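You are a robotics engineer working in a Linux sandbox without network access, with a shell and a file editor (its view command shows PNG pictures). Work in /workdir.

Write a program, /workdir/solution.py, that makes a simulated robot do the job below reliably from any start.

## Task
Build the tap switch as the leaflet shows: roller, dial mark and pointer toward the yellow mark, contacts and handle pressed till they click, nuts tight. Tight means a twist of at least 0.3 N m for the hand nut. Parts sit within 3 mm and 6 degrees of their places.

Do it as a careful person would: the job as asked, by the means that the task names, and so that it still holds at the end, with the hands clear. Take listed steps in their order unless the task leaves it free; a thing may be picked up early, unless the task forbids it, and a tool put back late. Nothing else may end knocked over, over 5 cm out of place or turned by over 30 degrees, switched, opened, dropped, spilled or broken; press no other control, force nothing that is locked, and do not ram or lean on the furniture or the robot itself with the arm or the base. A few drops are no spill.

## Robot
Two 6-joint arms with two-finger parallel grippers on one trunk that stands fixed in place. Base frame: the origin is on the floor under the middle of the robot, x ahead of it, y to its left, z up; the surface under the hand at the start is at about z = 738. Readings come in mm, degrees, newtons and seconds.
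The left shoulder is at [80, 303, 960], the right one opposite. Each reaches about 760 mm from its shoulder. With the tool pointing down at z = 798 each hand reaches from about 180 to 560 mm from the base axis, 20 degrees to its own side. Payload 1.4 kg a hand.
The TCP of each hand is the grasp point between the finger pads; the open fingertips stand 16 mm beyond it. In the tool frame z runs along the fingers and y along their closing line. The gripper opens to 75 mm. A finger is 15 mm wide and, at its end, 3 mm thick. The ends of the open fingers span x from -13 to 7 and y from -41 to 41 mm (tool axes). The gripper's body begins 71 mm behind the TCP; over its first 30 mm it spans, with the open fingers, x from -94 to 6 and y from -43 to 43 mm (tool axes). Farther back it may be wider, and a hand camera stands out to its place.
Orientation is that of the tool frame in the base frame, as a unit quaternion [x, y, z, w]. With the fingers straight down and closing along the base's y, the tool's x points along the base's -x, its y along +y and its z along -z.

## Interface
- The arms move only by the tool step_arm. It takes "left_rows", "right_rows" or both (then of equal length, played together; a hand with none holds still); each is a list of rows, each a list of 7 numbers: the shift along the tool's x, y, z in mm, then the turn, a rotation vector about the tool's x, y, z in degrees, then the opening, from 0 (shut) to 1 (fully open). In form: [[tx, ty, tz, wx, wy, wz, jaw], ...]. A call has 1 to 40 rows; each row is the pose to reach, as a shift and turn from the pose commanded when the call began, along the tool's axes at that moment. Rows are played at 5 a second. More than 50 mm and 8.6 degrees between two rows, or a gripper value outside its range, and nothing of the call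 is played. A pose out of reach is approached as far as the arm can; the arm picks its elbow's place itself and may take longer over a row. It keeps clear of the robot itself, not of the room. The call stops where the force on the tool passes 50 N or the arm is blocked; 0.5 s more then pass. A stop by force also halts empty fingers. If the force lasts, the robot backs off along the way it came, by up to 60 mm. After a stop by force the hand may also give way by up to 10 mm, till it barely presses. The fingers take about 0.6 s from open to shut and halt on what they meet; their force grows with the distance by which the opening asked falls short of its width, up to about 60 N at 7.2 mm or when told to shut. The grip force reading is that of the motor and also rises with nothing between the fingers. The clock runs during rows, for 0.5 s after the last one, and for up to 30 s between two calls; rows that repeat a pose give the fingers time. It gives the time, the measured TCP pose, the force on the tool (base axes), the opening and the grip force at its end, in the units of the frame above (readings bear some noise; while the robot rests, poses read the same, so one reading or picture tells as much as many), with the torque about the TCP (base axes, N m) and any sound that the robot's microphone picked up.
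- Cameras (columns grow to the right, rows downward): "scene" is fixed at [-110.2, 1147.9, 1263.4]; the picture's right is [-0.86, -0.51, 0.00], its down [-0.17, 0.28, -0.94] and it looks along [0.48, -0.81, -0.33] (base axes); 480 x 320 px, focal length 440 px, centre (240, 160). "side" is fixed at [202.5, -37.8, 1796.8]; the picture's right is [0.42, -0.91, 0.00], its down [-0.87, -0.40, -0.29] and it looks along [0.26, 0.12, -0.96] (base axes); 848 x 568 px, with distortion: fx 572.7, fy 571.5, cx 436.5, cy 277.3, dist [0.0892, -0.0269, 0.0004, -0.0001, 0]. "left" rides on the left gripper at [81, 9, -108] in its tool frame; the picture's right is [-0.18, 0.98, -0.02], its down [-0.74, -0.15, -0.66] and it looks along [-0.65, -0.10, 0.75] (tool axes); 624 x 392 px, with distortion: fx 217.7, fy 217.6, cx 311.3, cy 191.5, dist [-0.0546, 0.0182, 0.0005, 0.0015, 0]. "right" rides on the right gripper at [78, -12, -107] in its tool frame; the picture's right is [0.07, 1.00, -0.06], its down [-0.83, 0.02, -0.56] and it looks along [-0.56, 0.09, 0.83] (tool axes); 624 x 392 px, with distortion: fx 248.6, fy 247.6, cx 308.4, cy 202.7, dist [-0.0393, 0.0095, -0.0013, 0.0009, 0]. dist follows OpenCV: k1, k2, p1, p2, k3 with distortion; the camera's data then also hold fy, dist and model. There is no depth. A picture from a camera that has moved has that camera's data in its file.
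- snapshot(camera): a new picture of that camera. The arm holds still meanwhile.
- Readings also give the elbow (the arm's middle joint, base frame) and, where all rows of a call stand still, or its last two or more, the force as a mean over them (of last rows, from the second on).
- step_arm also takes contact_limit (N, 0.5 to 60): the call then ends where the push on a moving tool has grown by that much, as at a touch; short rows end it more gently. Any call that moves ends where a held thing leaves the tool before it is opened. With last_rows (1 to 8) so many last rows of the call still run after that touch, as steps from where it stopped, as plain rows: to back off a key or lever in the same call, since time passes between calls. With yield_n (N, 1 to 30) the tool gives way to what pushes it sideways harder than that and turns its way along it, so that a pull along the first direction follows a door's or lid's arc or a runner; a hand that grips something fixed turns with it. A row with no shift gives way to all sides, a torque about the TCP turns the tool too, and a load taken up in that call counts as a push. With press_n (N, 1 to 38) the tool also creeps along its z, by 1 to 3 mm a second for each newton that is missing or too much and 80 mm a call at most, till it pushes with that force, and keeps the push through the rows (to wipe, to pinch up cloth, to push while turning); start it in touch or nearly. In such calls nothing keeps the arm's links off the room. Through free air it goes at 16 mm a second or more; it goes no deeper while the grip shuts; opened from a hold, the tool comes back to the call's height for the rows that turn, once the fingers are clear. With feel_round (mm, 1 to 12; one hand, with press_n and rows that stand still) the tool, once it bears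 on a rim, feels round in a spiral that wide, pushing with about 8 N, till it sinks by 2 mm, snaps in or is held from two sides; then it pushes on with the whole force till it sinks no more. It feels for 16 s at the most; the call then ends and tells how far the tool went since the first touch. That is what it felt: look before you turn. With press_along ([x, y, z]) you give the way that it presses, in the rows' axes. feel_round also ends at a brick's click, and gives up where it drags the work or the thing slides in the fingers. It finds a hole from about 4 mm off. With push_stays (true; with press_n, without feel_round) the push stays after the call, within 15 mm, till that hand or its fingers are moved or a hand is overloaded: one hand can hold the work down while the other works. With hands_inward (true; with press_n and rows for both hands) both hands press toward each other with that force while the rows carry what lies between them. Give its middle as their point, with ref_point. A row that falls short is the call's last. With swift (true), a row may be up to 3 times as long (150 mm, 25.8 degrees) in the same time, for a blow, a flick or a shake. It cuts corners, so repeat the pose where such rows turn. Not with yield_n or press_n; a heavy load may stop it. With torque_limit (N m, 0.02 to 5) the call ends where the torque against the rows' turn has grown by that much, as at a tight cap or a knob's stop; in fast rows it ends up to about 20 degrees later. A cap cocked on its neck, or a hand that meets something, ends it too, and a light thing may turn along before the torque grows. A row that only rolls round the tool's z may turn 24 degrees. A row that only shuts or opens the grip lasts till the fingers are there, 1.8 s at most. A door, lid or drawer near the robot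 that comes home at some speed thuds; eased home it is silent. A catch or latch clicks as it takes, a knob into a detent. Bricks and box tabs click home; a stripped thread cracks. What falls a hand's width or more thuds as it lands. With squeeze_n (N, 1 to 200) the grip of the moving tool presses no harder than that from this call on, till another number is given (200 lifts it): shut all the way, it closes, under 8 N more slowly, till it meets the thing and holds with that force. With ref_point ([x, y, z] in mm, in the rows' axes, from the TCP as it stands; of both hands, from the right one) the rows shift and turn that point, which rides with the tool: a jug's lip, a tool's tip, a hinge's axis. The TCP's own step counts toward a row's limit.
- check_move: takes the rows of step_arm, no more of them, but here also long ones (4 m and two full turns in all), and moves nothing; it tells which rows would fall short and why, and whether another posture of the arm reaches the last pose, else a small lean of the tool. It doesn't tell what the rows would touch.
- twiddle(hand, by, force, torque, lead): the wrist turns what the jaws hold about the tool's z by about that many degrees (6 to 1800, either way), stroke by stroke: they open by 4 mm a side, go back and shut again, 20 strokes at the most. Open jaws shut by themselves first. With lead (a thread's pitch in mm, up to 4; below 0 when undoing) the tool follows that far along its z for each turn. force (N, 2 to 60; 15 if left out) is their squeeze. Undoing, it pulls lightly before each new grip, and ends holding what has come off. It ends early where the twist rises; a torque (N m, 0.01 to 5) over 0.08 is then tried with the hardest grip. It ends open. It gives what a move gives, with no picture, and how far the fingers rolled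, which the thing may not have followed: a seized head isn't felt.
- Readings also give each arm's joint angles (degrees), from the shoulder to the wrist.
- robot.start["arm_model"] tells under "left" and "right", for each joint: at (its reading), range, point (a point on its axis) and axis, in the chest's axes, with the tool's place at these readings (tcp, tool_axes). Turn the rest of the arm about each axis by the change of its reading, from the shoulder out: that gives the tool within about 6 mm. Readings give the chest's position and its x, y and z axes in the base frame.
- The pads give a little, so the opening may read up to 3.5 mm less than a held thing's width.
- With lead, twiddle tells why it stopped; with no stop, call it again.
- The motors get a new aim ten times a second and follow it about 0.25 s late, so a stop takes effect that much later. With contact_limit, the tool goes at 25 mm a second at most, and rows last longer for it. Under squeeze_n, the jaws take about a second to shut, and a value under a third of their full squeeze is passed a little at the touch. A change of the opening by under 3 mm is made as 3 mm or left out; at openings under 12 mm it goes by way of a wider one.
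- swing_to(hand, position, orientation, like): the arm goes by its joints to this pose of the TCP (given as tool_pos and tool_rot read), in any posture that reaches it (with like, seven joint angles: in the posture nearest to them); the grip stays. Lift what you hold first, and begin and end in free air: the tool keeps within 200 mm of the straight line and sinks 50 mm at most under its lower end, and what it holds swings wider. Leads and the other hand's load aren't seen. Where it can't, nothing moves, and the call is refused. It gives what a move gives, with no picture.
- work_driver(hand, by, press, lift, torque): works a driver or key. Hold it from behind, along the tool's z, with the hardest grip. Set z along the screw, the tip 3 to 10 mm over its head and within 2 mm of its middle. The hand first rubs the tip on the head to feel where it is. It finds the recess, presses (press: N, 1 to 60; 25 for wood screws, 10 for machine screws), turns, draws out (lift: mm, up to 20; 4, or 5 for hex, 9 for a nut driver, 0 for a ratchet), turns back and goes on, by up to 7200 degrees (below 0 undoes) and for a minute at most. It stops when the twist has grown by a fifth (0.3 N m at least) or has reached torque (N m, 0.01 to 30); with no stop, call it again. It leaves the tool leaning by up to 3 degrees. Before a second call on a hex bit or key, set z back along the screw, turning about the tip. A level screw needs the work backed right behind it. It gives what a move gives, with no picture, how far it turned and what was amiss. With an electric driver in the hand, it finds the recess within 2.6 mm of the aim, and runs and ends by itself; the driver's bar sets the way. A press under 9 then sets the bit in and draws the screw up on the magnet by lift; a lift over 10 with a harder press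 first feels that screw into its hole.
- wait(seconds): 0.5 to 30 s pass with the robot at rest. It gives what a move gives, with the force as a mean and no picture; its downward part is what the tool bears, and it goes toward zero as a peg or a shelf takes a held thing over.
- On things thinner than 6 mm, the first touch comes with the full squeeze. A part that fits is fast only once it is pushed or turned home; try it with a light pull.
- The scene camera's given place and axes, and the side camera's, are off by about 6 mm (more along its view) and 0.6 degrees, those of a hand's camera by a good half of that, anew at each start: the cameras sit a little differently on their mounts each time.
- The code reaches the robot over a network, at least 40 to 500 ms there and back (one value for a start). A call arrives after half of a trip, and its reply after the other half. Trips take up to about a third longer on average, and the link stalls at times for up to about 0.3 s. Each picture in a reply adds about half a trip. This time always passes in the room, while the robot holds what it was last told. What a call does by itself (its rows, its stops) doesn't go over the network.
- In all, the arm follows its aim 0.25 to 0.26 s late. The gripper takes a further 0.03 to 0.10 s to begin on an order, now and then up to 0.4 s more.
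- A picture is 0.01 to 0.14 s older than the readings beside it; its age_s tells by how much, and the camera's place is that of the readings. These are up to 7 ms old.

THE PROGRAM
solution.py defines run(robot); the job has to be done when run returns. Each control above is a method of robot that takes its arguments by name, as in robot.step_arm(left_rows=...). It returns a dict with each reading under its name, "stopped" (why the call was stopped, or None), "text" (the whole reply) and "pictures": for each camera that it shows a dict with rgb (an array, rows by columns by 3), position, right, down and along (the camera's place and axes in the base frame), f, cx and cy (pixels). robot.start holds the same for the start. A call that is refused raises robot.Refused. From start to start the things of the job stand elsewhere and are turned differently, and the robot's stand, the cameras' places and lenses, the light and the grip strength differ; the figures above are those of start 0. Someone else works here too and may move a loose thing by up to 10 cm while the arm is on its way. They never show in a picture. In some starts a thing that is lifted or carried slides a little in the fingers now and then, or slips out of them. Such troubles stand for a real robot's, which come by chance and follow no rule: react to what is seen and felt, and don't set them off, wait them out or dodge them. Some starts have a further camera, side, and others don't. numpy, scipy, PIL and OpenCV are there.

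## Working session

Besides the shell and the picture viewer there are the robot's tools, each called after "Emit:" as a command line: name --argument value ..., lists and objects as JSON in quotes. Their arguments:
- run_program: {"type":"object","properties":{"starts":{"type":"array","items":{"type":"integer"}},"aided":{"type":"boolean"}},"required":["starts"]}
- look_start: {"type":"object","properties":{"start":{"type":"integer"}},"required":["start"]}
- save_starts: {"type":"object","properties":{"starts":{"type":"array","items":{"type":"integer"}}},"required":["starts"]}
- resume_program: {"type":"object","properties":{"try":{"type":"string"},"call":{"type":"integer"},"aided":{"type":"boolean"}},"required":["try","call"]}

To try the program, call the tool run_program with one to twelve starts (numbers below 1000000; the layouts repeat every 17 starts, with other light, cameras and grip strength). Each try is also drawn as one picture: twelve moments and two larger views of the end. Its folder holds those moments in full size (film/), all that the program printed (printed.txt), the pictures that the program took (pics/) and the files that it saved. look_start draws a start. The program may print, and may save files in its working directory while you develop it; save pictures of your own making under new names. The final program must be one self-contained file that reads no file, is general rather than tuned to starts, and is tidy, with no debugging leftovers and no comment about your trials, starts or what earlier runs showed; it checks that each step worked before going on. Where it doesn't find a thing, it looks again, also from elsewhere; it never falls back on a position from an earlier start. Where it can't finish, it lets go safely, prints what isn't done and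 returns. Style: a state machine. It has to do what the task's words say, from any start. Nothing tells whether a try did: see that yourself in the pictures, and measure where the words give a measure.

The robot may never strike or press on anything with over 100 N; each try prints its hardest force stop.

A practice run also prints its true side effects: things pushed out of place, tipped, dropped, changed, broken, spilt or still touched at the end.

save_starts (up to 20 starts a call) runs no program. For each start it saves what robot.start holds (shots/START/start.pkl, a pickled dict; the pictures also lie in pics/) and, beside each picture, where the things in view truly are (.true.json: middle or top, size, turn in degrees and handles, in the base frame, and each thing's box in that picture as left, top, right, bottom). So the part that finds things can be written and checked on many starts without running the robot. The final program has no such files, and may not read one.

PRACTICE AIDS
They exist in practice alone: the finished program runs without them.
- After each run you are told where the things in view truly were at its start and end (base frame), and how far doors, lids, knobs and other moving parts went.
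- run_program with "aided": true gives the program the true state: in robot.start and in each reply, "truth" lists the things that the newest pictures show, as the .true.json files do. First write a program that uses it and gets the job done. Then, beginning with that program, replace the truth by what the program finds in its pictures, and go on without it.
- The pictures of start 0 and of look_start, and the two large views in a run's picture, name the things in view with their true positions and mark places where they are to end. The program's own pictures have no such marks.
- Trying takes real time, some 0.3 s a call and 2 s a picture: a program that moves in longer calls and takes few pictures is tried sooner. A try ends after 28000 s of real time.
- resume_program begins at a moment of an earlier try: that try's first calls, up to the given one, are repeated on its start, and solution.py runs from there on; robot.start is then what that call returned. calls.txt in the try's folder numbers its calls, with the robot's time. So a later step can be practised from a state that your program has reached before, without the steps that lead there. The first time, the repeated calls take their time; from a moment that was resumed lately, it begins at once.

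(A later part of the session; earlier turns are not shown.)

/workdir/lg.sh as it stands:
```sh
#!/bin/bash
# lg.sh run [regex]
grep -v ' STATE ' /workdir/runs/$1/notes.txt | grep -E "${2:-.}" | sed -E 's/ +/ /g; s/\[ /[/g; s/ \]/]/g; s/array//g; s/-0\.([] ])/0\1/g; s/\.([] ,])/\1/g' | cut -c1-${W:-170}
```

```bash
cd /workdir && W=170 ./lg.sh 055_start252 'TIGHTEN|stroke|centre|hold|held|PRINT' | head -120
```

```text
445 868s hold 1.4 [-0.2 0.5 -0.8 373.2 -84.3 776.6]
448 875s holding [0.9 -1.6 1.6 -0.2 0.1 0]
450 883s centre [255.4 17.7] [2.7 0.8]
450 883s stroke 0 240 225 26.6 4.0 [1.5 0.4 -1.7 0 -0.4 0.6] 0.6 False 
454 899s centre [255.2 17.7] [2.1 0.6]
454 899s stroke 0 240 450 26.6 8.0 [1 0.3 -0.9 0.2 -0.3 0.8] 1.0 False 
458 915s centre [255.3 17.8] [1.7 1.1]
458 915s stroke 0 240 675 26.6 5.0 [0.9 0.6 -0.8 0.2 -0.3 0.8] 1.0 False 
462 930s centre [255.2 17.7] [2.4 0.9]
462 930s stroke 0 240 900 26.6 4.0 [1.2 0.4 -0.4 -0.1 -0.6 0.6] 0.7 False 
466 946s centre [255.2 17.8] [2 0.9]
466 946s stroke 0 240 1125 26.8 3.0 [1 0.5 -1.6 0.2 -0.3 0.8] 1.0 False 
470 962s centre [255.3 17.9] [1.7 1]
470 962s stroke 0 240 1350 26.8 11.0 [0.9 0.5 -0.8 -0.1 -0.4 0.7] 0.8 False 
474 977s centre [255.1 17.8] [1.1 0.8]
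474 977s stroke 0 240 1575 26.8 1.0 [0.5 0.4 -1.2 -0.1 -0.5 0.7] 1.1 False 
478 993s centre [254.9 17.4] [1.5 0.7]
478 993s stroke 0 240 1800 26.8 7.0 [0.7 0.2 -1 0 -0.4 0.7] 1.0 False 
483 1009s centre [254.8 17.7] [1.6 1.8]
483 1009s stroke 0 218.1 2003.1 26.8 0.0 [0.8 1 -0.6 0.1 -0.7 0] 0.0 True 
484 1010s stroke 2 222.1 2007.1 26.8 32.0 [1.5 2 -0.1 0.1 -0.6 2.7] 2.7 False 
485 1011s stroke 2 226.1 2011.1 26.8 39.0 [1.3 2.4 -0.3 0 -0.4 3.7] 3.6 False 
486 1012s stroke 2 230.1 2015.1 26.8 38.0 [3.2 4 -0.2 0.1 -0.5 4.2] 3.8 False 
487 1013s stroke 2 234.1 2019.1 26.8 46.0 [3.7 5.3 -0.3 0 -0.5 4.7] 4.3 False 
488 1014s stroke 2 238.1 2023.1 26.8 59.0 [4 6 -0.6 0.2 -0.5 4.9] 4.4 False 
491 1024s held [1.4 -2 1 -0.3 -0.3 0.3]
494 1030s PRINT TIGHTEN: the fingers missed the hand nut
500 1037s hold 1.4 [-0.2 0.5 -0.8 373.2 -84.3 776.6]
503 1045s holding [0.5 -1.8 1.3 -0.5 0.3 0]
506 1048s stroke 0 18.2 4 26.3 0.0 [2.3 1.8 -0.5 0.5 0.2 0] -0.0 True 
507 1049s stroke 2 22.2 8 26.3 41.0 [2 1.7 -0.7 0.4 0 3] 2.8 False 
508 1050s stroke 2 26.2 12 26.3 44.0 [2.2 2.3 -0.8 0.5 0.1 3.4] 3.1 False 
509 1051s stroke 2 30.2 16 26.2 49.0 [2.4 3.1 -0.8 0.5 -0.2 3.8] 3.4 False 
510 1052s stroke 2 34.2 20 26.3 65.0 [3.5 4.2 -0.8 1.2 -0.4 4] 3.6 False 
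513 1055s held [1.2 -1.4 0.9 -0.8 -0.1 0.3]
540 1101s hold 1.5 [0.1 -0.6 -0.8 265.4 65.2 776.6]
543 1109s holding [-1 -0.9 2.7 -1 -0.7 -0.6]
545 1116s centre [388 -32.2] [0.9 -2.4]
545 1116s stroke 0 235 225 26.9 3.0 [0.6 -1.3 -1.2 -0.5 0 0.1] 0.5 False 
549 1132s centre [388.4 -32.9] [0.9 -0.5]
549 1132s stroke 0 235 450 26.9 8.0 [0.6 -0.5 -1.2 -0.4 -0.1 0.4] 0.6 False 
553 1148s centre [388.8 -33.1] [0.3 -0.2]
553 1148s stroke 0 235 675 26.9 7.0 [0.3 -0.2 -1.6 -0.3 -0.1 0] 0.2 False 
557 1163s centre [389.1 -33.5] [-0.1 0.4]
557 1163s stroke 0 235 900 26.9 2.0 [0.1 0 -1 -0.2 -0.2 -0.1] -0.1 False 
561 1179s centre [389.2 -34] [0.6 -0.6]
561 1179s stroke 0 235 1125 26.9 4.0 [0.3 -0.5 -1.2 -0.3 -0.1 0] 0.1 False 
565 1194s centre [389.3 -34.3] [0.7 0.4]
565 1194s stroke 0 235 1350 26.9 -3.0 [0.4 0.1 -1.2 -0.1 0.1 0.1] 0.3 False 
569 1210s centre [389.8 -34.5] [0.5 -0.4]
569 1210s stroke 0 235 1575 26.9 6.0 [0.4 -0.3 -1 -0.3 -0.1 0.1] 0.2 False 
573 1226s centre [389.9 -34.5] [0.4 1]
573 1226s stroke 0 235 1800 26.9 3.0 [0.3 0.5 -0.8 0 -0.1 -0.1] -0.0 False 
578 1243s centre [390.1 -35.9] [0.8 -2.4]
578 1243s stroke 0 210.6 2000.6 26.9 -1.0 [0.5 -1.8 -2.3 -0.6 -0.4 0] 0.0 True 
579 1244s stroke 2 214.6 2004.6 26.9 26.0 [0.7 -2.5 -1.7 -0.6 -0.4 2.5] 2.7 False 
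580 1245s stroke 2 218.6 2008.6 26.9 37.0 [0.1 -1.8 -1.9 -0.6 -0.2 3.1] 3.1 False 
581 1246s stroke 2 222.6 2012.6 26.9 39.0 [-0.5 -2.4 -2.1 -0.7 -0.3 3.5] 3.6 False 
582 1247s stroke 2 226.6 2016.6 26.9 62.0 [-0.7 -4 -1.5 -0.7 -0.3 3.6] 4.0 False 
585 1250s held [3.5 -2.3 2.1 -1.2 -1.7 -0.1]
```

```bash
cd /workdir && grep -E '^(48[7-9]|49[0-2]) ' runs/055_start252/texts.txt | cut -c1-260; echo; W=200 ./lg.sh 055_start251 'PRINT' ; echo; W=200 ./lg.sh 055_start250 'PRINT|STATE (SEARCH|NUDGE|RECOVER)|discover' | head -60
```

```text
487 1013.3 step_arm {'left_rows': 2, 'torque_limit': 1.0} [259.6, 14.7, 838.3] 26.8 [1.1, 1.4, 0.6]   {}
488 1014.5 step_arm {'left_rows': 2, 'torque_limit': 1.0} [260.0, 15.5, 838.2] 26.8 [-0.2, 5.3, -0.2]   {}
489 1015.7 step_arm {'left_rows': 2} [257.5, 10.7, 838.6] 40.8 [0.7, -0.6, -0.1]   {}
490 1022.3 step_arm {'left_rows': 30} [282.5, 5.8, 843.3] 40.7 [3.2, 0.5, 0.5]   {}
491 1023.5 step_arm {'left_rows': 2, 'squeeze_n': 200} [270.3, 14.4, 840.2] 0.0 [1.4, 2.0, -0.5]   {}
492 1025.1 step_arm {'right_rows': 5} [392.3, -95.3, 791.9] 0.0 [-3.2, -0.7, 0.5]   {}

526 1254s PRINT TIGHTEN: the left arm fell short of its aim

451 857s PRINT INSERT: the left hand lost its hold
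```

```bash
cd /workdir && cat src/e_arm.py
```

```text
# ---------------------------------------------------------------- an arm

FULL_OPENING = 75.0
FINGERTIP = 14.5  # how far the shut fingers reach beyond the tool's origin
HAULING_LIFTS = np.array([6.0, 14.0])  # N, the least and the most that the hand bears of a load that it drags
PUSHES = 16, 28, 38, 44  # N, tried in turn on a part that has to click
FRICTION_LAG = np.array([0.1, 0.28, 0.08, 0.1, 0.12, 0.12])  # degrees by which a moving joint trails
# How far the mount, the joints and the tool tend to be, and may be, from where the motors reckon them.
ERROR_MEAN = np.r_[0, 0, 0, 0, -1.1, 0, 0, 1.75, 0, 0, 0, 0, 1.3, 0, -0.3, 0, -0.1, 0]
ERROR_SPREAD = np.r_[6, 6, 4, 0.4, 0.5, 0.5, 0.3, 0.5, 0.6, 3, 2, 2.5, 1, 0.8, 1.5, 0.25, 0.25, 0.25]


class Setback(Exception):
    """A step did not work and has to be planned anew."""


@lru_cache(64)
def gripper(width):
    heel, knuckle, root = (-67.9, 2.1, -58), (5.8, 7.5, -12.5), (6.1, 2.1, -53.4)
    tip = [(5.6, 0.1, 14.5), (-7, 0.1, 14.3), (5.6, 2.8, 14.5), knuckle, root, heel]
    back = [(5.8, 1, -12.5), knuckle, (6.1, 24.4, -53.4), root, (-30, 6, -58)]
    fingers = [Solid((np.array(piece) + (0, width / 2, 0)) * (1, side, 1), DARK)
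               for side in (1, -1) for piece in (tip, back)]
    span = width / 2 + 28
    sliders = [prism(rectangle(-30, 9, -span, span), -75, -51), prism(rectangle(-94, -30, -span, span), -75, -56)]
    body = [prism(rectangle(-94, 9, -45, 45), -101, -64), turned([(32, -101), (32, -140)], x=-44)]
    return Shape(fingers + sliders + body)


class Arm:
    """An arm with its camera. Poses are true ones; `errors` tells how the motors' readings differ from them."""

    def __init__(self, robot, hand):
        self.robot, self.hand, self.side = robot, hand, 1 if hand == "left" else -1
        self.mount = shift(*robot.start["chest position"]) @ shift(60, 300 * self.side)
        self.berth = shift(250, 480 * self.side, 960) @ rot("z", 45 * self.side) @ DOWN  # where it is out of the way
        self.errors, self.heard = ERROR_MEAN, ""
        self.take(robot.start)
        self.aim, self.jaw = self.reading, FULL_OPENING
        self.elbow_limit = ELBOW_LIMITS[0]
        self.partner = None
        self.mishaps = []  # tool poses of moves that went wrong
        self.adrift = True  # the robot's own aim may differ from self.aim
        self.eye = inverse(self.reading) @ View(robot.start["pictures"][hand]).pose

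    def take(self, reply):
        q, side = reply[f"{self.hand}_joint angles"], self.side
        self.joints = np.array([-side * q[0], q[1], q[3], q[4], side * (q[5] - 90), -side * q[6]])
        turn = Rotation.from_quat(reply[f"{self.hand}_tool_rot"]).as_matrix()
        self.reading = pose(reply[f"{self.hand}_tool_pos"], turn)
        self.rounding = inverse(chain(self.mount, self.joints)[-1]) @ self.reading
        self.width = reply[f"{self.hand}_width"]
        self.twist, self.load = reply[f"{self.hand}_ft_torque"][2], -reply[f"{self.hand}_wrist_force"][2]
        self.heard += str(reply.get("heard", ""))
        return reply

    def forward(self, joints, errors):
        return chain(nudged(self.mount, errors[:6]), joints + errors[6:12])[-1] @ nudged(np.eye(4), errors[12:])

    @property
    def pose(self):
        return self.forward(self.joints, self.errors) @ self.rounding

    @property
    def strain(self):
        """How many degrees each joint trails its command."""
        return solve_joints(self.mount, self.aim) - self.joints

    @property
    def is_parked(self):
        return length((self.pose - self.berth)[:3, 3]) < 60

    @property
    def may_stretch(self):
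        return self.elbow_limit == ELBOW_LIMITS[-1]

    def solve(self, T):
        """Motor angles for tool poses, and how many degrees they keep from their limits (below 0: out of reach)."""
        flange = T @ inverse(nudged(np.eye(4), self.errors[12:]))
        true = solve_joints(nudged(self.mount, self.errors[:6]), flange)
        joints, low = true - self.errors[6:12], np.r_[JOINT_LOW[:2], self.elbow_limit, JOINT_LOW[3:]]
        return joints, np.minimum(np.minimum(true, joints) - low, JOINT_HIGH - joints).min(-1)

    @lru_cache(64)
    def cloud(self, width, step=16):
        """Points on the gripper and its camera."""
        camera = Solid(self.eye[:3, 3] + 20 * unit(np.array(list(itertools.product((-1, 0, 1), repeat=3)))))
        solids = gripper(min(width, FULL_OPENING)).solids[:-1] + [camera]
        return np.vstack([solid.skin(step if solid.tone else 1.5 * step) for solid in solids])

    def play(self, aims, **options):
        """Commands poses, as the motors reckon them, one row each; steps that are too long are divided."""
        rows = [self.aim]
        for aim in aims:
            step = difference(aim, rows[-1])
            rows += list(between(rows[-1], aim, int(max(length(step[:3]) / 48, length(step[3:]) / 8.4)) + 1))
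        for i in range(1, len(rows), 40):
            batch = np.array(rows[i:i + 40])
            steps = difference(inverse(self.aim) @ batch, np.eye(4))
            table = np.column_stack([steps, np.full(len(steps), self.jaw / FULL_OPENING)]).round(4).tolist()
            reply = self.take(self.robot.step_arm(**{f"{self.hand}_rows": table}, **options))
            fell_short, self.aim = "out of reach" in reply["text"], batch[-1]
            if reply["stopped"] or fell_short:  # both arms are then told to stay where they are
                for arm in self, self.partner:
                    arm.take(reply)
                    arm.aim, arm.adrift = arm.reading, True
            if fell_short:
                raise Setback(f"the {self.hand} arm fell short of its aim")
            if "left the tool" in reply["text"] and not self.jaw:
                raise Setback(f"the {self.hand} hand lost its hold")
            if reply["stopped"]:
                break
        return reply

    def follow(self, poses, force=(0, 0, 0), trim=0.0, **options):
        """Moves through poses, leading the soft joints so that the tool also exerts the force (N)."""
        targets = self.solve(np.array(poses))[0]
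        aims, lead = pushing(self.mount, targets, force) + trim, np.zeros(6)
        for aim, step in zip(aims, np.diff([self.joints, *targets], axis=0)):
            lead = np.clip(lead + 2 * step, -FRICTION_LAG, FRICTION_LAG)
            aim += lead
        return self.play(chain(self.mount, np.clip(aims, JOINT_LOW, JOINT_HIGH))[-1], **options)

    def line(self, T, speed=100, **options):
        """Moves straight to a pose at so many mm a second."""
        count = int(length(T[:3, 3] - self.pose[:3, 3]) * 5 / speed) + 1
        return self.follow([*between(self.pose, T, count), T], **options)

    def travel(self, T, relief, load=(), clearance=22):
        """Moves to a pose, rising only as far as the things on the way demand. The load is points on the tool."""
        self.relax()
        start, end = self.solve(self.pose)[0], np.clip(self.solve(T)[0], JOINT_LOW, JOINT_HIGH)
        count = int(max(abs(end - start).max() / 7, length(T[:3, 3] - self.pose[:3, 3]) / 35)) + 2
        way = self.forward(np.linspace(start, end, count), self.errors)
        cloud = np.vstack([self.cloud(round(max(self.jaw, self.width))), np.reshape(load, (-1, 3))])
        needed = np.pad(np.maximum(clearance - relief.gap(apply(way, cloud), 20), 0), 1, "edge")
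        way = shift(z=np.max([needed[:-2], needed[1:-1], needed[2:]], 0)) @ way
        up, down = (int(length(A[:3, 3] - B[:3, 3]) / 22) + 1 for A, B in ((self.pose, way[0]), (way[-1], T)))
        reply = self.follow([*between(self.pose, way[0], up), *way, *between(way[-1], T, down + 1), T])
        if reply["stopped"]:
            raise Setback(f"the {self.hand} arm was stopped: {reply['stopped']}")

    def settle(self, T, tolerance, tries=4):
        """Corrects what friction has left between the tool and a pose."""
        trim = np.zeros(6)
        for _ in range(tries):
            if length((T[:3, 3] - self.pose[:3, 3]) / tolerance) < 1:
                break
            trim += 0.5 * (self.solve(T)[0] - self.solve(self.pose)[0])
            self.follow([T], trim=np.clip(trim, -1.5, 1.5))

    def lower(self, home):
        """Sinks toward a pose in steps till it is there or held up, and tells how far above it the tool stays."""
        while True:
            aim = max(self.pose[2, 3] - home[2, 3] - 11, -3)
            self.line(shift(z=aim) @ home, 25)
            height = self.pose[2, 3] - home[2, 3]
            note("lower", aim, difference(self.pose, home))
            if aim == -3 or height > aim + 4:
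                return height

    def rub(self, T, reach):
        """Slides to and fro through a pose under a light push, each time in another direction."""
        t = np.linspace(0, np.pi, 37)[1:]
        swing = reach * np.sin(6 * t)
        self.follow([*shift(swing * np.cos(t), swing * np.sin(t)) @ T, T], (0, 0, -2))

    def haul(self, poses):
        """Drags a half-lifted load through poses in short steps. At each, the force grows till the tool catches up."""
        counts = np.int32(length(np.diff(point(poses, PINCH), axis=0)) / 10) + 1
        steps, force = [poses[0], *itertools.chain(*map(between, poses, poses[1:], counts))], np.zeros(3)
        for _ in range(10 + 4 * len(steps)):
            self.follow(steps[:1], force)
            lag = point(steps[0] - self.pose, PINCH)
            note("leg", force, -lag, spy(self), wrap(heading((steps[0] @ inverse(poses[0]))[:2, 0])))
            growth = *0.2 * lag[:2], np.clip(0.5 * lag[2], *0.3 * (HAULING_LIFTS - self.load))
            force, before = np.clip(force + np.clip(growth, -2, 2), -25, 25), force
            if length(force - before) < 1.2:
                del steps[0]
            if not steps or length(lag / (20, 20, 9)) > 1:  # it is there, or stuck, or has slid in the fingers
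                break
        self.play(between(self.aim, self.reading, 5))

    def press_home(self):
        """Builds up a push where the tool stands and takes it off again, harder each time, till something clicks."""
        ramp = np.outer([0.2, 0.4, 0.6, 0.8, 1, 1, 1, 1, 0.7, 0.4, 0.1, 0], (0, 0, -1))
        for force in PUSHES:
            if "snap" not in self.heard:
                with contextlib.suppress(Setback):  # near its trunk the robot may not command the whole push
                    self.follow([self.pose] * len(ramp), force * ramp)
                self.relax()
                note("pressed", force, self.pose[:3, 3], self.heard)
        return "snap" in self.heard

    def relax(self):
        """Commands the present pose outright, so that the aim is known again after the robot has moved by itself."""
        if self.adrift:
            self.aim = self.reading
            position, turn = self.aim[:3, 3].tolist(), Rotation.from_matrix(self.aim[:3, :3]).as_quat().tolist()
            with contextlib.suppress(self.robot.Refused):
                self.take(self.robot.swing_to(hand=self.hand, position=position, orientation=turn))
                self.adrift = False

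    def grip(self, opening, **options):
        self.jaw = min(opening, FULL_OPENING)
        return self.play([self.aim] * 2, **options)

    def look(self, table):
        view = View(self.robot.snapshot(camera=self.hand)["pictures"][self.hand])
        view.arm, view.joints, view.rounding = self, self.joints, self.rounding
        view.pose = self.pose @ self.eye
        view.free = 1 - view.stencil(gripper(round(self.width)), self.pose, 2)
        view.balance(table)
        return view

    def find_eye(self, table):
        """Finds the camera's true place on the hand from the fingers' outline."""
        self.grip(50)
        view = self.look(table)
        view.free[:] = 1
        found = fit(view, gripper(self.width), self.pose, spread(4, 4, 4, 0.35, 0.35, 0.35), (), 22, (6, 4, 2.5, 1.5))
        if found.score > 0.5:
            self.eye = inverse(found.pose) @ view.pose
        return found.score > 0.5
```

```bash
cd /workdir && grep -E '^(47[4-9]|48[0-9]|49[0-9]|50[0-9]|51[0-3]) ' runs/055_start252/texts.txt | cut -c1-200; echo; grep -E '^(51[5-9]|52[0-9]) ' runs/055_start251/texts.txt | cut -c1-420; W=200 ./lg.sh 055_start251 '' | awk '$1>=505 && $1<=535' | head -40
```

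```text
474 977.0 step_arm {'left_rows': 30, 'torque_limit': 0.4} [256.7, 10.1, 837.8] 26.8 [-0.9, 1.0, 0.4]   {}
475 978.2 step_arm {'left_rows': 2} [256.6, 9.7, 837.8] 41.8 [0.3, -0.1, -0.4]   {}
476 984.8 step_arm {'left_rows': 30} [261.0, 9.3, 838.5] 41.8 [0.8, 0.4, -0.4]   {}
477 986.0 step_arm {'left_rows': 2, 'squeeze_n': 200} [261.0, 9.4, 838.8] 26.8 [0.4, -0.7, 1.0]   {}
478 992.6 step_arm {'left_rows': 30, 'torque_limit': 0.4} [256.7, 9.5, 838.0] 26.8 [-0.3, 0.0, 0.8]   {}
479 993.8 step_arm {'left_rows': 2} [256.5, 9.9, 837.9] 41.8 [-0.6, -0.5, -0.9]   {}
480 1000.4 step_arm {'left_rows': 30} [261.2, 9.6, 839.5] 41.8 [0.2, -1.4, -1.1]   {}
481 1001.6 step_arm {'left_rows': 2, 'squeeze_n': 200} [261.0, 9.4, 839.4] 26.8 [-0.4, 0.5, 0.8]   {}
482 1008.0 step_arm {'left_rows': 30, 'torque_limit': 0.4} [256.3, 10.0, 837.7] 26.8 [-0.1, 0.5, 0.1] stopped in row 27 (left hand): the torque grew by the amount asked; the commanded pose is now the 
483 1009.4 step_arm {'right_rows': 4} [387.6, -81.0, 780.8] 0.0 [2.2, 1.2, 13.3]   {}
484 1010.4 step_arm {'left_rows': 2, 'torque_limit': 1.0} [257.1, 11.1, 838.2] 26.8 [0.6, -1.1, 0.2]   {}
485 1011.4 step_arm {'left_rows': 2, 'torque_limit': 1.0} [256.9, 11.6, 838.1] 26.8 [0.1, 0.2, -0.5]   {}
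486 1012.4 step_arm {'left_rows': 2, 'torque_limit': 1.0} [259.0, 13.3, 838.3] 26.8 [-0.2, 1.1, 0.2]   {}
487 1013.3 step_arm {'left_rows': 2, 'torque_limit': 1.0} [259.6, 14.7, 838.3] 26.8 [1.1, 1.4, 0.6]   {}
488 1014.5 step_arm {'left_rows': 2, 'torque_limit': 1.0} [260.0, 15.5, 838.2] 26.8 [-0.2, 5.3, -0.2]   {}
489 1015.7 step_arm {'left_rows': 2} [257.5, 10.7, 838.6] 40.8 [0.7, -0.6, -0.1]   {}
490 1022.3 step_arm {'left_rows': 30} [282.5, 5.8, 843.3] 40.7 [3.2, 0.5, 0.5]   {}
491 1023.5 step_arm {'left_rows': 2, 'squeeze_n': 200} [270.3, 14.4, 840.2] 0.0 [1.4, 2.0, -0.5]   {}
492 1025.1 step_arm {'right_rows': 5} [392.3, -95.3, 791.9] 0.0 [-3.2, -0.7, 0.5]   {}
493 1025.9 swing_to {'hand': 'right', 'position': array([392.3, -95.3, 791.9]), 'orientation': array([ 0.2,  0.9,  0.3, -0.2])} [392.3, -95.1, 791.7] 0.0 [-0.6, -0.4, 0.4]   {}
494 1030.1 step_arm {'right_rows': 18} [263.4, -484.5, 961.0] 0.0 [0.5, 0.6, 0.7]   {}
495 1030.9 swing_to {'hand': 'left', 'position': array([270.3,  14.4, 840.2]), 'orientation': array([-0.5,  0.9, -0. ,  0. ])} [271.5, 15.5, 839.9] 0.0 [0.4, 1.3, 0.0]   {}
496 1032.1 step_arm {'left_rows': 2} [272.0, 15.0, 840.0] 14.0 [0.2, -0.5, -0.2]   {}
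497 1033.5 step_arm {'left_rows': 4} [272.5, 16.8, 884.3] 14.0 [0.6, -0.1, -1.1]   {}
498 1035.4 step_arm {'left_rows': 6} [261.6, 9.7, 876.4] 41.0 [-0.3, 0.9, 0.8]   {}
500 1037.2 step_arm {'left_rows': 5} [253.4, 4.4, 839.8] 41.0 [0.3, 0.6, 1.2]   {}
501 1041.4 step_arm {'right_rows': 18} [386.7, -79.8, 806.3] 0.0 [-2.4, -0.8, 0.8]   {}
502 1043.0 step_arm {'right_rows': 5} [386.4, -78.9, 784.6] 0.0 [-1.1, -0.5, 1.9]   {}
503 1044.6 step_arm {'right_rows': 4} [386.8, -80.8, 781.1] 0.0 [-1.3, -0.3, 12.8]   {}
504 1045.8 step_arm {'left_rows': 2, 'squeeze_n': 200} [253.3, 4.2, 839.1] 26.3 [0.6, 0.6, 2.1]   {}
505 1046.8 step_arm {'left_rows': 30, 'torque_limit': 0.4} [255.9, 5.7, 839.1] 26.3 [0.0, -0.5, -0.5] stopped in row 3 (left hand): the torque grew by the amount asked; the commanded pose is now the m
506 1048.2 step_arm {'right_rows': 4} [387.5, -80.4, 780.7] 0.0 [1.1, 1.4, 14.2]   {}
507 1049.2 step_arm {'left_rows': 2, 'torque_limit': 1.0} [255.6, 5.5, 838.9] 26.3 [1.1, 1.5, 2.5]   {}
508 1050.2 step_arm {'left_rows': 2, 'torque_limit': 1.0} [255.8, 6.0, 838.6] 26.3 [-2.3, 4.5, 1.4]   {}
509 1051.2 step_arm {'left_rows': 2, 'torque_limit': 1.0} [256.0, 6.7, 838.5] 26.2 [-1.2, 1.7, 0.9]   {}
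510 1052.1 step_arm {'left_rows': 2, 'torque_limit': 1.0} [257.1, 7.7, 838.3] 26.3 [0.9, 1.5, 5.2]   {}
511 1052.9 step_arm {'left_rows': 1} [257.5, 8.2, 838.4] 26.3 [0.5, 0.4, -0.4]   {}
512 1054.1 step_arm {'left_rows': 2} [257.0, 7.6, 838.4] 41.3 [1.2, 0.0, 1.2]   {}
513 1055.3 step_arm {'left_rows': 3} [255.6, 8.8, 867.6] 41.3 [0.1, 0.1, -0.7]   {}

515 1234.6 step_arm {'left_rows': 30, 'torque_limit': 0.4} [256.0, -6.9, 841.5] 25.5 [0.5, -0.3, -0.4] stopped in row 15 (left hand): the torque grew by the amount asked; the commanded pose is now the measured one stopped in row 15 (left hand): the torque grew by the amount asked; the commanded pose is now the measured one {'stopped in row 15 (left hand)': 'the torque grew by the amount asked; the commanded pose is n
516 1236.3 step_arm {'right_rows': 4} [395.0, -52.1, 781.4] 0.0 [2.7, 1.5, 13.5]   {}
517 1237.7 step_arm {'left_rows': 2, 'torque_limit': 1.0} [255.6, -7.2, 841.5] 25.5 [0.3, -1.1, -0.6]   {}
518 1239.1 step_arm {'left_rows': 2, 'torque_limit': 1.0} [255.3, -7.1, 841.4] 25.5 [-2.1, 1.7, -0.4]   {}
519 1240.5 step_arm {'left_rows': 2, 'torque_limit': 1.0} [255.4, -7.3, 841.5] 25.5 [-0.7, -0.2, -0.7]   {}
520 1241.8 step_arm {'left_rows': 2, 'torque_limit': 1.0} [255.3, -7.0, 841.3] 25.5 [-3.7, 1.9, 0.5]   {}
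521 1243.1 step_arm {'left_rows': 1} [256.1, -6.8, 841.3] 25.5 [0.7, -1.6, 0.1]   {}
522 1244.7 step_arm {'left_rows': 2} [255.5, -6.5, 840.5] 39.4 [0.7, -0.6, 0.5]   {}
523 1246.1 step_arm {'left_rows': 3} [255.4, -5.5, 856.4] 39.4 [-0.2, 0.4, -0.2]  left hand out of reach, approached as far as the arm can: row 2 (row 2: the arm would meet the other arm; short by 15.0 mm and 0.0 degrees) {'left hand out of reach, approached as far as the arm can': 'row 2 (row 2: the arm would meet the other arm; short by 15.0 mm and 0.0 degrees)'}
524 1247.8 step_arm {'right_rows': 4} [395.5, -56.1, 783.1] 0.0 [1.4, 4.5, 4.5]   {}
525 1249.1 swing_to {'hand': 'right', 'position': array([395.5, -56.1, 783.1]), 'orientation': array([ 0.1,  0.9,  0.2, -0.2])} [394.2, -53.5, 785.3] 0.0 [1.8, 2.1, -0.1]   {}
526 1254.1 step_arm {'right_rows': 20} [250.7, -482.0, 963.3] 0.0 [1.1, -1.7, 0.1]   {}
527 1255.2 swing_to {'hand': 'left', 'position': array([255.4,  -5.5, 856.4]), 'orientation': array([ 0.6,  0.8, -0. , -0. ])} [255.4, -5.3, 856.0] 39.4 [0.5, -1.3, -0.3]   {}
528 1256.8 step_arm {'left_rows': 2} [255.3, -5.3, 856.0] 53.4 [0.5, 0.0, 0.2]   {}
529 1258.5 step_arm {'left_rows': 4} [255.7, -3.6, 899.7] 53.4 [-0.2, -0.5, -0.9]   {}
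507 1202s centre [254.5 -7.8] [1.3 0.5]
507 1202s stroke 0 235 1800 25.5 1.0 [0.7 0.3 -2 0.3 -0.2 0.6] 0.8 False 
511 1220s centre [254.7 -7.9] [3 1.4]
511 1220s stroke 0 235 2025 25.5 5.0 [1.6 0.6 -1.4 0.3 -0.4 0.3] 0.3 False 
516 1236s stroke 0 119.1 2134.1 25.5 -5.0 [-0.5 0.2 -0.5 0.3 -0.2 0] -0.0 True 
517 1238s stroke 2 123.1 2138.1 25.5 34.0 [-0.9 -0.1 -0.5 0.1 -0.1 3] 2.9 False 
518 1239s stroke 2 127.1 2142.1 25.5 46.0 [-1.2 0 -0.6 0.2 -0.1 3.7] 3.7 False 
519 1240s stroke 2 131.1 2146.1 25.5 49.0 [-1.1 -0.2 -0.5 0.1 -0.1 4.4] 4.2 False 
520 1242s stroke 2 135.1 2150.1 25.5 61.0 [-1.2 0.1 -0.7 0.2 0 4.6] 4.5 False 
523 1246s held [0.6 -2.1 0.9 -0.7 -0.1 0.3]
526 1254s PRINT TIGHTEN: the left arm fell short of its aim
531 1264s left hand nut Move 1.6 78.5 100.0 [633.3 300.3 741.9] [0.5 0.9 0 0 0 0.2] [ov80]
532 1267s down [-0.1 0.2 0.8 -0.1 0 0.1]
533 1268s gripped 25.5 25.9 [-0.7 0.3 -1.4 0.2 -0.1 0]
535 1274s in hand 64.5 82.8 72.0 [-0.5 -0.1 -0.2 0 -0.2 0] 25.5 [ov81]
```

```bash
cd /workdir && awk '$1>=440 && $1<=640' runs/055_start250/notes.txt | cut -c1-170 | head -70; cat src/h_bench.py
```

```text
440 840s lower 32.9 [ 0.7  0.2 31.   0.3 -0.  -0. ]
441 841s lower 20.0 [ 0.4  0.5 19.2  0.3 -0.  -0. ]
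442 843s lower 8.2 [-0.7  0.5  6.6  0.4  0.  -0.1]
443 844s lower -3 [ 0.7  0.4 -0.4  0.2 -0.1 -0. ]
443 844s tried 0 [ 0.7  0.4 -0.4  0.2 -0.1 -0. ]
443 844s STATE VERIFY
446 847s cling spacer 30.3 100.0 70.3 [ov67]
446 847s seated spacer 78.3 65.5 [-0.3  0.3 -0.5  0.  -0.3  0. ] [ov68]
446 847s STATE PLAN
446 847s STATE APPROACH
448 852s left spacer Move 0.3 75.6 100.0 [569.5 255.5 744.9] [-0.8 -0.8  0.  -0.2  0.7 -1. ] [ov69]
448 852s STATE PICK_UP
449 854s down [ 1.   0.   1.8  0.3 -0.1  0.1]
450 855s gripped 22.0 23.1 [0.9 0.  1.6 0.2 0.  0.1]
450 855s STATE INSERT
451 857s PRINT INSERT: the left hand lost its hold
451 857s STATE RECOVER
455 862s STATE PLAN
455 862s STATE SEARCH
459 868s spacer [(0.5, array([737., 205., 756.]), 0.0), (0.5, array([693., 156., 745.]), 1.0), (0.48, array([693., 204., 756.]), 0.0)]
459 868s spacer [(0.5, array([737., 205., 756.]), 0.0), (0.5, array([693., 156., 745.]), 1.0), (0.48, array([693., 204., 756.]), 0.0)]
461 872s spacer [(0.54, array([308.,  66., 756.]), 0.0), (0.53, array([709., 273., 756.]), 0.0), (0.51, array([693., 204., 756.]), 0.0)]
461 872s spacer [(0.54, array([308.,  66., 756.]), 0.0), (0.53, array([709., 273., 756.]), 0.0), (0.51, array([693., 204., 756.]), 0.0)]
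461 872s STATE PLAN
461 872s STATE SEARCH
487 916s refresh handle 90.0 100.0 [-2.4  8.1  0.  -0.1  0.1 -5.1]
487 916s spacer [(0.59, array([718., -63., 756.]), 0.0), (0.48, array([715.,  90., 756.]), -0.0), (0.47, array([709., 273., 756.]), 0.0)]
487 916s spacer [(0.59, array([718., -63., 756.]), 0.0), (0.48, array([715.,  90., 756.]), -0.0), (0.47, array([709., 273., 756.]), 0.0)]
495 937s spacer [(0.7, array([248.,  -5., 774.]), 1.0), (0.52, array([248.,  -1., 774.]), 1.0), (0.48, array([248.,  -1., 774.]), 1.0)]
495 937s spacer [(0.7, array([248.,  -5., 774.]), 1.0), (0.52, array([248.,  -1., 774.]), 1.0), (0.48, array([248.,  -1., 774.]), 1.0)]
495 937s STATE PLAN
495 937s STATE SEARCH
499 948s spacer [(0.54, array([727., -51., 756.]), -0.0), (0.48, array([727., -55., 756.]), 0.0), (0.48, array([532., 292., 756.]), -0.0)]
499 948s spacer [(0.54, array([727., -51., 756.]), -0.0), (0.48, array([727., -55., 756.]), 0.0), (0.48, array([532., 292., 756.]), -0.0)]
501 954s spacer [(0.52, array([726., -51., 756.]), -0.0), (0.48, array([562., 210., 756.]), -0.0), (0.48, array([726., -55., 756.]), 0.0)]
501 954s spacer [(0.52, array([726., -51., 756.]), -0.0), (0.48, array([562., 210., 756.]), -0.0), (0.48, array([726., -55., 756.]), 0.0)]
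501 954s STATE PLAN
501 954s STATE SEARCH
526 996s spacer [(0.64, array([717., -60., 756.]), 0.0), (0.54, array([725., -59., 756.]), -0.0), (0.52, array([710., 271., 756.]), 0.0)]
526 996s spacer [(0.64, array([717., -60., 756.]), 0.0), (0.54, array([725., -59., 756.]), -0.0), (0.52, array([710., 271., 756.]), 0.0)]
534 1022s spacer [(0.51, array([319.,  21., 774.]), 1.0), (0.45, array([317.,  26., 774.]), 1.0), (0.45, array([240., -13., 785.]), 0.0)]
534 1022s spacer [(0.51, array([319.,  21., 774.]), 1.0), (0.45, array([317.,  26., 774.]), 1.0), (0.45, array([240., -13., 785.]), 0.0)]
534 1022s STATE PLAN
534 1022s STATE SEARCH
538 1035s spacer [(0.67, array([724.,  -6., 756.]), 0.0), (0.62, array([ 817., -139.,  756.]), 0.0), (0.49, array([735., -80., 756.]), 0.0)]
538 1035s spacer [(0.67, array([724.,  -6., 756.]), 0.0), (0.62, array([ 817., -139.,  756.]), 0.0), (0.49, array([735., -80., 756.]), 0.0)]
540 1039s spacer [(0.67, array([724.,  -5., 756.]), 0.0), (0.64, array([ 815., -100.,  756.]), 0.0), (0.56, array([ 519., -404.,  756.]), -0.0)]
540 1039s spacer [(0.67, array([724.,  -5., 756.]), 0.0), (0.64, array([ 815., -100.,  756.]), 0.0), (0.56, array([ 519., -404.,  756.]), -0.0)]
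540 1039s STATE PLAN
540 1039s STATE SEARCH
565 1085s spacer [(0.58, array([722., -56., 756.]), 0.0), (0.56, array([720., -62., 756.]), 0.0), (0.54, array([711., 225., 756.]), -0.0)]
565 1085s spacer [(0.58, array([722., -56., 756.]), 0.0), (0.56, array([720., -62., 756.]), 0.0), (0.54, array([711., 225., 756.]), -0.0)]
573 1107s spacer [(0.73, array([248.,  -5., 774.]), 1.0), (0.61, array([250.,  -4., 774.]), 1.0), (0.61, array([252.,  -5., 774.]), 1.0)]
573 1107s spacer [(0.73, array([248.,  -5., 774.]), 1.0), (0.61, array([250.,  -4., 774.]), 1.0), (0.61, array([252.,  -5., 774.]), 1.0)]
573 1107s STATE PLAN
573 1107s STATE SEARCH
577 1118s spacer [(0.62, array([729., -62., 756.]), 0.0), (0.59, array([728., -63., 756.]), 0.0), (0.53, array([729., -58., 756.]), 0.0)]
577 1118s spacer [(0.62, array([729., -62., 756.]), 0.0), (0.59, array([728., -63., 756.]), 0.0), (0.53, array([729., -58., 756.]), 0.0)]
579 1123s spacer [(0.59, array([726., -60., 756.]), 0.0), (0.55, array([731., -64., 756.]), -0.0), (0.52, array([729., -57., 756.]), 0.0)]
579 1123s spacer [(0.59, array([726., -60., 756.]), 0.0), (0.55, array([731., -64., 756.]), -0.0), (0.52, array([729., -57., 756.]), 0.0)]
579 1123s STATE PLAN
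579 1123s STATE SEARCH
604 1167s spacer [(0.65, array([564., 257., 756.]), -0.0), (0.62, array([723., -59., 756.]), 0.0), (0.55, array([709., 271., 756.]), 0.0)]
604 1167s spacer [(0.65, array([564., 257., 756.]), -0.0), (0.62, array([723., -59., 756.]), 0.0), (0.55, array([709., 271., 756.]), 0.0)]
612 1188s spacer [(0.82, array([248.,   0., 774.]), 1.0), (0.61, array([248.,  -0., 774.]), 1.0), (0.61, array([248.,  -0., 774.]), 1.0)]
612 1188s spacer [(0.82, array([248.,   0., 774.]), 1.0), (0.61, array([248.,  -0., 774.]), 1.0), (0.61, array([248.,  -0., 774.]), 1.0)]
612 1188s STATE PLAN
612 1188s STATE SEARCH
616 1200s spacer [(0.86, array([566., 257., 756.]), -0.0), (0.62, array([722., 179., 756.]), 0.0), (0.57, array([315.,  66., 756.]), 0.0)]
616 1200s STATE PLAN


@dataclass(eq=False)
class Part:
    kind: Kind
    pose: np.ndarray
    seat: np.ndarray = None  # its pose on the base, once it is fitted
    fast: bool = False  # whether it has also been pressed home or tightened
    tries: int = 0  # to make it fast
    surprises: int = 0  # how often in a row a hand has seen it away from where it was thought to lie


def patches(views, colour, z, radius, area):
    """The places (x, y) on a level where the views agree on a patch of colour, the clearest first."""
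    cell = max(2.2, radius / 12)
    xs, ys = (np.arange(low - 2 * radius, high + 2 * radius, cell) for low, high in area)
    grid = np.stack(np.broadcast_arrays(xs[:, None], ys, z), -1)
    votes, total = 0.0, 0.05
    for view in views:
        pixels = view.pixels(grid)
        weight = view.shows(pixels) * np.clip(unit(view.pose[:3, 3] - grid)[..., 2] - 0.4, 0, 1)
        votes, total = votes + weight * colour(view.sample(pixels)), total + weight
    votes, n = np.float32(votes / total), int(2 * radius / cell)
    r = cell * np.hypot(*np.mgrid[-n:n + 1, -n:n + 1]) / radius
    inside, around = r <= 1, (r > 1.3) & (r <= 2)
    contrast = cv2.filter2D(votes, -1, inside / inside.sum() - around / around.sum())
    peaks = (contrast >= cv2.dilate(contrast, np.uint8(r <= 1.5))) & (contrast > 0.1)
    peaks[:n] = peaks[-n:] = peaks[:, :n] = peaks[:, -n:] = False
    return sorted(zip(grid[peaks][:, :2], contrast[peaks]), key=lambda patch: -patch[1])


def best_views(views, shape, T):
    x, y, z = point(T, shape.middle)
    around = circle(shape.radius, z, x, y, n=8)
    return sorted(views, key=lambda view: length(view.pose[:3, 3] - (x, y, z))
                  / (0.01 + view.shows(view.pixels(around)).mean() ** 2))[:4]


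class Bench:
    """What is known of the things on the table."""
    AREA = np.array([(190, 800), (-580, 580)])
    SURE, LIKELY = 0.5, 0.27  # share of its contours that a thing has to show anywhere, and where it is expected
    EXACT = 0.68  # share of its contours that the base shows if its pose is just right

    def __init__(self, arms):
        self.calibration, self.kinds = Calibration(arms), Catalogue()
        self.base, self.parts, self.fixtures = None, [], []
        self.base_moved = False

    @property
    def table(self):
        return self.calibration.table

    def things(self, without=()):
        known = [part for part in [self.base, *self.parts] if part and part not in without]
        return [(part.kind.shape, part.pose if part.seat is None else self.base.pose @ part.seat) for part in known]

    def relief(self, without=(), extra=()):
        return Relief(self.table, [*self.things(without), *self.fixtures, *extra])

    def fitted(self, kind=None):
        return [part for part in self.parts if part.seat is not None and kind in (None, part.kind)]

    @property
    def loose(self):
        return [part for part in self.parts if part.seat is None]

    @property
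    def due(self):
        """The loose parts whose turn comes first."""
        kind = min((part.kind for part in self.loose), key=self.kinds.order.index)
        return [part for part in self.loose if part.kind is kind]

    def riders(self, T):
        """The fitted parts as they would stand if the base had a pose."""
        return [(part.kind.shape, T @ part.seat) for part in self.fitted()]

    def missing(self, kind):
        return len(kind.seats) - sum(part.kind is kind for part in self.parts)

    @property
    def complete(self):
        return not any(map(self.missing, self.kinds.order))

    def occupied(self, p, level):
        """Whether a place on a level is taken by a known thing or lies well within a fixture."""
        low, high = (*p[:2], self.table + level + 3), (*p[:2], 1200)
        return any(shape.hides(point(inverse(T), low)[None], point(inverse(T), high), margin)[0]
                   for things, margin in ((self.things(), 2), (self.fixtures, -12)) for shape, T in things)

    def locate(self, part, views, slack, turn=12, enough=SURE):
        """Refines a resting part's pose, which may be so many mm and degrees off, and tells how well it shows."""
        T, shape, screens = part.pose, part.kind.shape, self.things([part])
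        # The height is told from the size only for a big thing, or where the arm is so stretched that it sags.
        sagging = len(views) == 1 and views[0].joints[2] < 55
        rise, tilt = (4, 0.7) if shape.is_big else (7, 0.7) if sagging else (0.7 * len(views), 0.2)
        doubt, scores, shares = spread(slack, slack, rise, tilt, tilt, turn), [0.0], [0.05]
        for view in views:
            slide = 2 * np.sqrt(doubt[0, 0] + doubt[1, 1]) * view.focal[0] / length(view.pose[:3, 3] - T[:3, 3])
            found = fit(view, shape, T, doubt, screens, int(np.clip(slide, 3, 36)))
            if shape.is_big and found.score < self.EXACT:  # it may lie aslant on something
                aslant = fit(view, shape, found.pose, doubt + spread(2, 2, 2, 6, 6, 0), screens, 4)
                found = aslant if aslant.score > max(found.score + 0.12, self.SURE) else found
            scores.append(found.score), shares.append(found.share ** 2)
            if found.score > enough:
                T, doubt = found.pose, 2 * found.doubt + spread(1.5, 1.5, 1, 0.05, 0.05, 1)
        rise = 0 if shape.is_big else T[2, 3] - part.pose[2, 3]
        if part.kind.telltale and self.ends_agree(part.kind, T, views, screens) < 0:
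            T = T @ shift(z=2 * shape.middle[2]) @ UPSIDE_DOWN
        return Fit(shift(z=-rise) @ T, doubt, np.average(scores, weights=shares), np.sqrt(max(shares)), rise)

    def sight_base(self, view):
        """The base's pose as one view has it, which makes up for the arm's errors in that posture."""
        shape, T = self.kinds.base.shape, self.base.pose
        others = self.things([self.base, *self.fitted()])

        def fit_from(guess, slide):
            return fit(view, shape, guess, spread(4, 4, 3, 0.5, 0.5, 2), others + self.riders(guess), slide)

        found = fit_from(T, 12)
        if found.score < self.EXACT:
            turns = rot("z", range(-15, 16, 5))
            found = best_fit([found, *(fit_from(fit_from(guess, 24).pose, 0) for guess in T @ turns)])
        off = difference(found.pose, T)
        if found.score > self.EXACT and (length(off[:2]) > 5 or abs(off[5]) > 2):  # it has slid
            self.base.pose = nudged(T, off * (1, 1, 0, 0, 0, 1))
        return found

    def shows_seated(self, part, view):
        home = shift(z=part.kind.short) @ self.sight_base(view).pose @ part.seat
        found = fit(view, part.kind.shape, home, spread(0.4, 0.4, 6, 0.5, 0.5, 3), self.things([part]), 12)
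        note("seated", part.kind.name, found.score * 100, found.share * 100, difference(found.pose, home), view=view, items=[(part.kind.shape, found.pose)], loud=1)
        return found.score > self.LIKELY and abs(found.pose[2, 3] - home[2, 3]) < 5

    def ends_agree(self, kind, T, views, screens):
        """Above 0 if a part's top is at the end where the pose has it, below 0 if it is at the other."""
        evidence, half, (y, radius, is_top) = 0.0, kind.shape.middle[2], kind.telltale
        for view in views:
            eye = view.pose[:3, 3]
            facing = unit(point(inverse(T), eye) - half * Z)[2]
            z = half * (1 + np.sign(facing))
            rings = np.vstack([circle(1, z, 0, y, 10), circle(radius, z, 0, y, 10)])
            points = apply(T, rings)
            hidden = any(s.hides(apply(inverse(S), points), point(inverse(S), eye), 0).any() for s, S in screens)
            if abs(facing) > 0.25 + 0.3 / len(views) and view.shows(view.pixels(points)).all() and not hidden:
                green = view.sample(view.pixels(apply(T @ shift(*np.mgrid[-2:3, -2:3].reshape(2, -1)), rings)))[..., 1]
                verdict = is_top(green[:, :10].mean(1), np.percentile(green[:, 10:], 20, axis=1))
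                note("ends", 0, verdict * 100, facing * 100) if kind.name == "handle" and len(views) == 1 and verdict < 0.3 else 0
                evidence += np.clip(verdict, -0.35, 0.2) * facing ** 3 / length(eye - points[0]) ** 2
        return evidence

    def guesses(self, kind, rest, place, views, slack):
        """The likeliest poses of a kind that rests in a given way with its patch at a place, and its best views."""
        patch = point(rest, kind.patch)
        turns = [0] if len(kind.twins(rest)) > 1 else np.arange(0, 360, 10 if kind.shape.is_big else 22.5)
        guesses = shift(*place, self.table) @ rot("z", turns) @ shift(*-patch[:2]) @ rest
        views = best_views(views, kind.shape, guesses[0])
        reach = int(slack * views[0].focal[0] / length(views[0].pose[:3, 3] - guesses[0, :3, 3])) + 2
        outlines = [Outline(views[0], kind.shape, T, most=120) for T in guesses]
        matches = np.array([o.best_slide(reach)[1] if len(o.points) > 5 else 0 for o in outlines])
        return guesses[np.argsort(-matches)[:3]], views

    def matches(self, kind, views, level):
        """Merits and poses of what looks like a kind, the best first. Odd rests are tried only if need be."""
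        matches, count, slack = [], self.missing(kind), 3 + min(kind.shape.radius / 5, 8)
        area = self.base.pose[:2, 3:] + (-110, 110) if level else self.AREA
        for i, rest in enumerate(shift(z=level) @ kind.rests):
            places = patches(views, kind.colour, self.table + point(rest, kind.patch)[2], kind.patch_radius, area)
            for place, contrast in itertools.islice((p for p in places if not self.occupied(p[0], level)), count + 9):
                if sum(merit > 0.95 for merit, _ in matches) < count:
                    guesses, nearest = self.guesses(kind, rest, place, views, slack)
                    found = best_fit(self.locate(Part(kind, T), nearest, slack) for T in guesses)
                    matches.append((found.score + 0.4 * min(contrast, 0.7) - 0.1 * (i > 0), found.pose))
            if sum(merit > 0.85 for merit, _ in matches) >= count:
                break
        note(kind.name, [(round(m, 2), T[:3, 3].round(), round(T[2, 2], 1)) for m, T in sorted(matches, key=lambda m: -m[0])[:count + 2]])
        return sorted(matches, key=lambda match: -match[0])

    def refresh(self, views):
        """Follows loose parts that have shifted a little, and forgets those that are gone from their places."""
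        for part in self.loose:
            found = self.locate(part, best_views(views, part.kind.shape, part.pose), 7)
            note("refresh", part.kind.name, found.score * 100, found.share * 100, difference(found.pose, part.pose)) if found.share > 0.9 and (found.score < 0.5 or length(found.pose[:3, 3] - part.pose[:3, 3]) > 8) else 0
            if found.score > self.SURE:
                part.pose = found.pose
            elif found.score < self.LIKELY and found.share > 0.9:
                self.parts.remove(part)

    def discover(self, views, level=0.0):
        """Adds the missing parts that the views show on the table, or so far above it. Gives the doubtful places."""
        doubtful = {}
        self.refresh(views)
        for kind in sorted(self.kinds.order, key=lambda kind: -kind.shape.radius) * 2:
            for merit, T in self.matches(kind, views, level) if self.missing(kind) else ():
                if self.missing(kind) and not self.occupied(point(T, kind.shape.middle), level):
                    if merit > 0.72:
                        self.parts.append(Part(kind, T))
                    else:
                        doubtful.setdefault(kind, T[:3, 3])
        return [place for kind, place in doubtful.items() if self.missing(kind)]

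    def discover_base(self, views):
        """Finds the base roughly, in views whose poses may still be some degrees off."""
        kind, plate = self.kinds.base, self.kinds.plate
        mark = point(plate.seats[0], plate.patch) if self.fitted(plate) else MARK * self.calibration.scale
        top = self.table + BASE_HEIGHT
        places = [place for place, _ in patches(views, kind.colour, top, kind.patch_radius, self.AREA)]
        for place in ([self.base.pose[:2, 3]] if self.base else []) + places[:4]:
            for view in self.guesses(kind, kind.rests[0], place, views, 0)[1]:
                found = best_fit(fit(view, kind.shape, T, spread(30, 30, 20, 4, 4, 6), (), 40, (8, 5, 3, 1.5))
                                 for T in self.guesses(kind, kind.rests[0], place, [view], 40)[0])
                found = fit(view, kind.shape, found.pose, spread(5, 5, 5, 1, 1, 1), self.riders(found.pose))
                either_way = found.pose @ rot("z", [0, 180])
                marks = view.pixels(point(either_way, mark))
                yellow = view.sample(marks) @ (0, 1, -1)
                note("base", place, found.score * 100, found.pose[:3, 3], yellow * 100, view.shows(marks))
                if found.score > self.SURE and view.shows(marks).all() and np.ptp(yellow) > 0.15:
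                    self.base = Part(kind, either_way[yellow.argmax()])
                    return True
        return False

    def discover_leaflet(self, views):
        """Adds the leaflet to the fixtures, where the views best show its nine pictures and the blank between them."""
        sheet = apply(SHEET, flat(PRINTED + BLANK, 0))
        guesses = np.mgrid[600:841:20, -360:361:15, -21:22:7, 95:106:10].reshape(4, -1).T  # x, y, turn, size in %
        for step in 1, 0.6, 0.3, 0.15, 0:
            poses = shift(*guesses.T[:2], self.table) @ rot("z", guesses[:, 2])
            points, votes, total = apply(poses, guesses[:, 3, None, None] / 100 * sheet), 0.0, 0.5
            for view in views:
                pixels = view.pixels(points)
                votes, total = votes + view.shows(pixels) * view.sample(pixels).min(-1), total + view.shows(pixels)
            printed, blank = np.hsplit(votes / total, [len(PRINTED)])
            contrast = blank.mean(1) - blank.std(1) - printed.mean(1)
            best = contrast.argmax()
            found = LEAFLET.scaled(guesses[best, 3] / 100), poses[best]
            note("leaflet", guesses[best], contrast[best] * 100) if step in (0, 1) else 0
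            guesses = guesses[best] + step * (np.mgrid[:5, :5, :5, :5].reshape(4, -1).T - 2) * (10, 10, 4, 4)
        if contrast[best] > 0.08:
            self.fixtures.append(found)

    def calibrate(self, views):
        """Learns from views of the base where it now stands, and corrects their poses."""
        calibration, earlier, table = self.calibration, len(self.calibration.sightings), self.table
        calibration.stands.append(np.r_[self.base.pose[:2, 3], heading(self.base.pose[:2, 0])])
        for slide, reaches in (36, (8, 5, 3, 1.5)), (0, (4, 2.5, 1.5)):
            del calibration.sightings[earlier:]
            for view in views:
                found = fit(view, self.kinds.base.shape, calibration.base, spread(20, 20, 20, 4, 4, 4),
                            self.things([self.base]), slide, reaches)
                if found.score > self.SURE and found.share > (0.22 if self.fitted(self.kinds.plate) else 0.4):
                    calibration.add(view, found)
            calibration.solve()
            self.kinds.rescale(calibration.scale)
            for view in views:
                view.pose = view.arm.forward(view.joints, view.arm.errors) @ view.rounding @ view.arm.eye
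        self.base.pose, self.base_moved = calibration.base, False
        for part in self.loose:
            part.pose = shift(z=self.table - table) @ part.pose
        note("calibrated", len(views), len(calibration.sightings) - earlier, round(calibration.scale * 100, 1), calibration.table, calibration.stands[-1], *[a.errors for a in calibration.arms])
```

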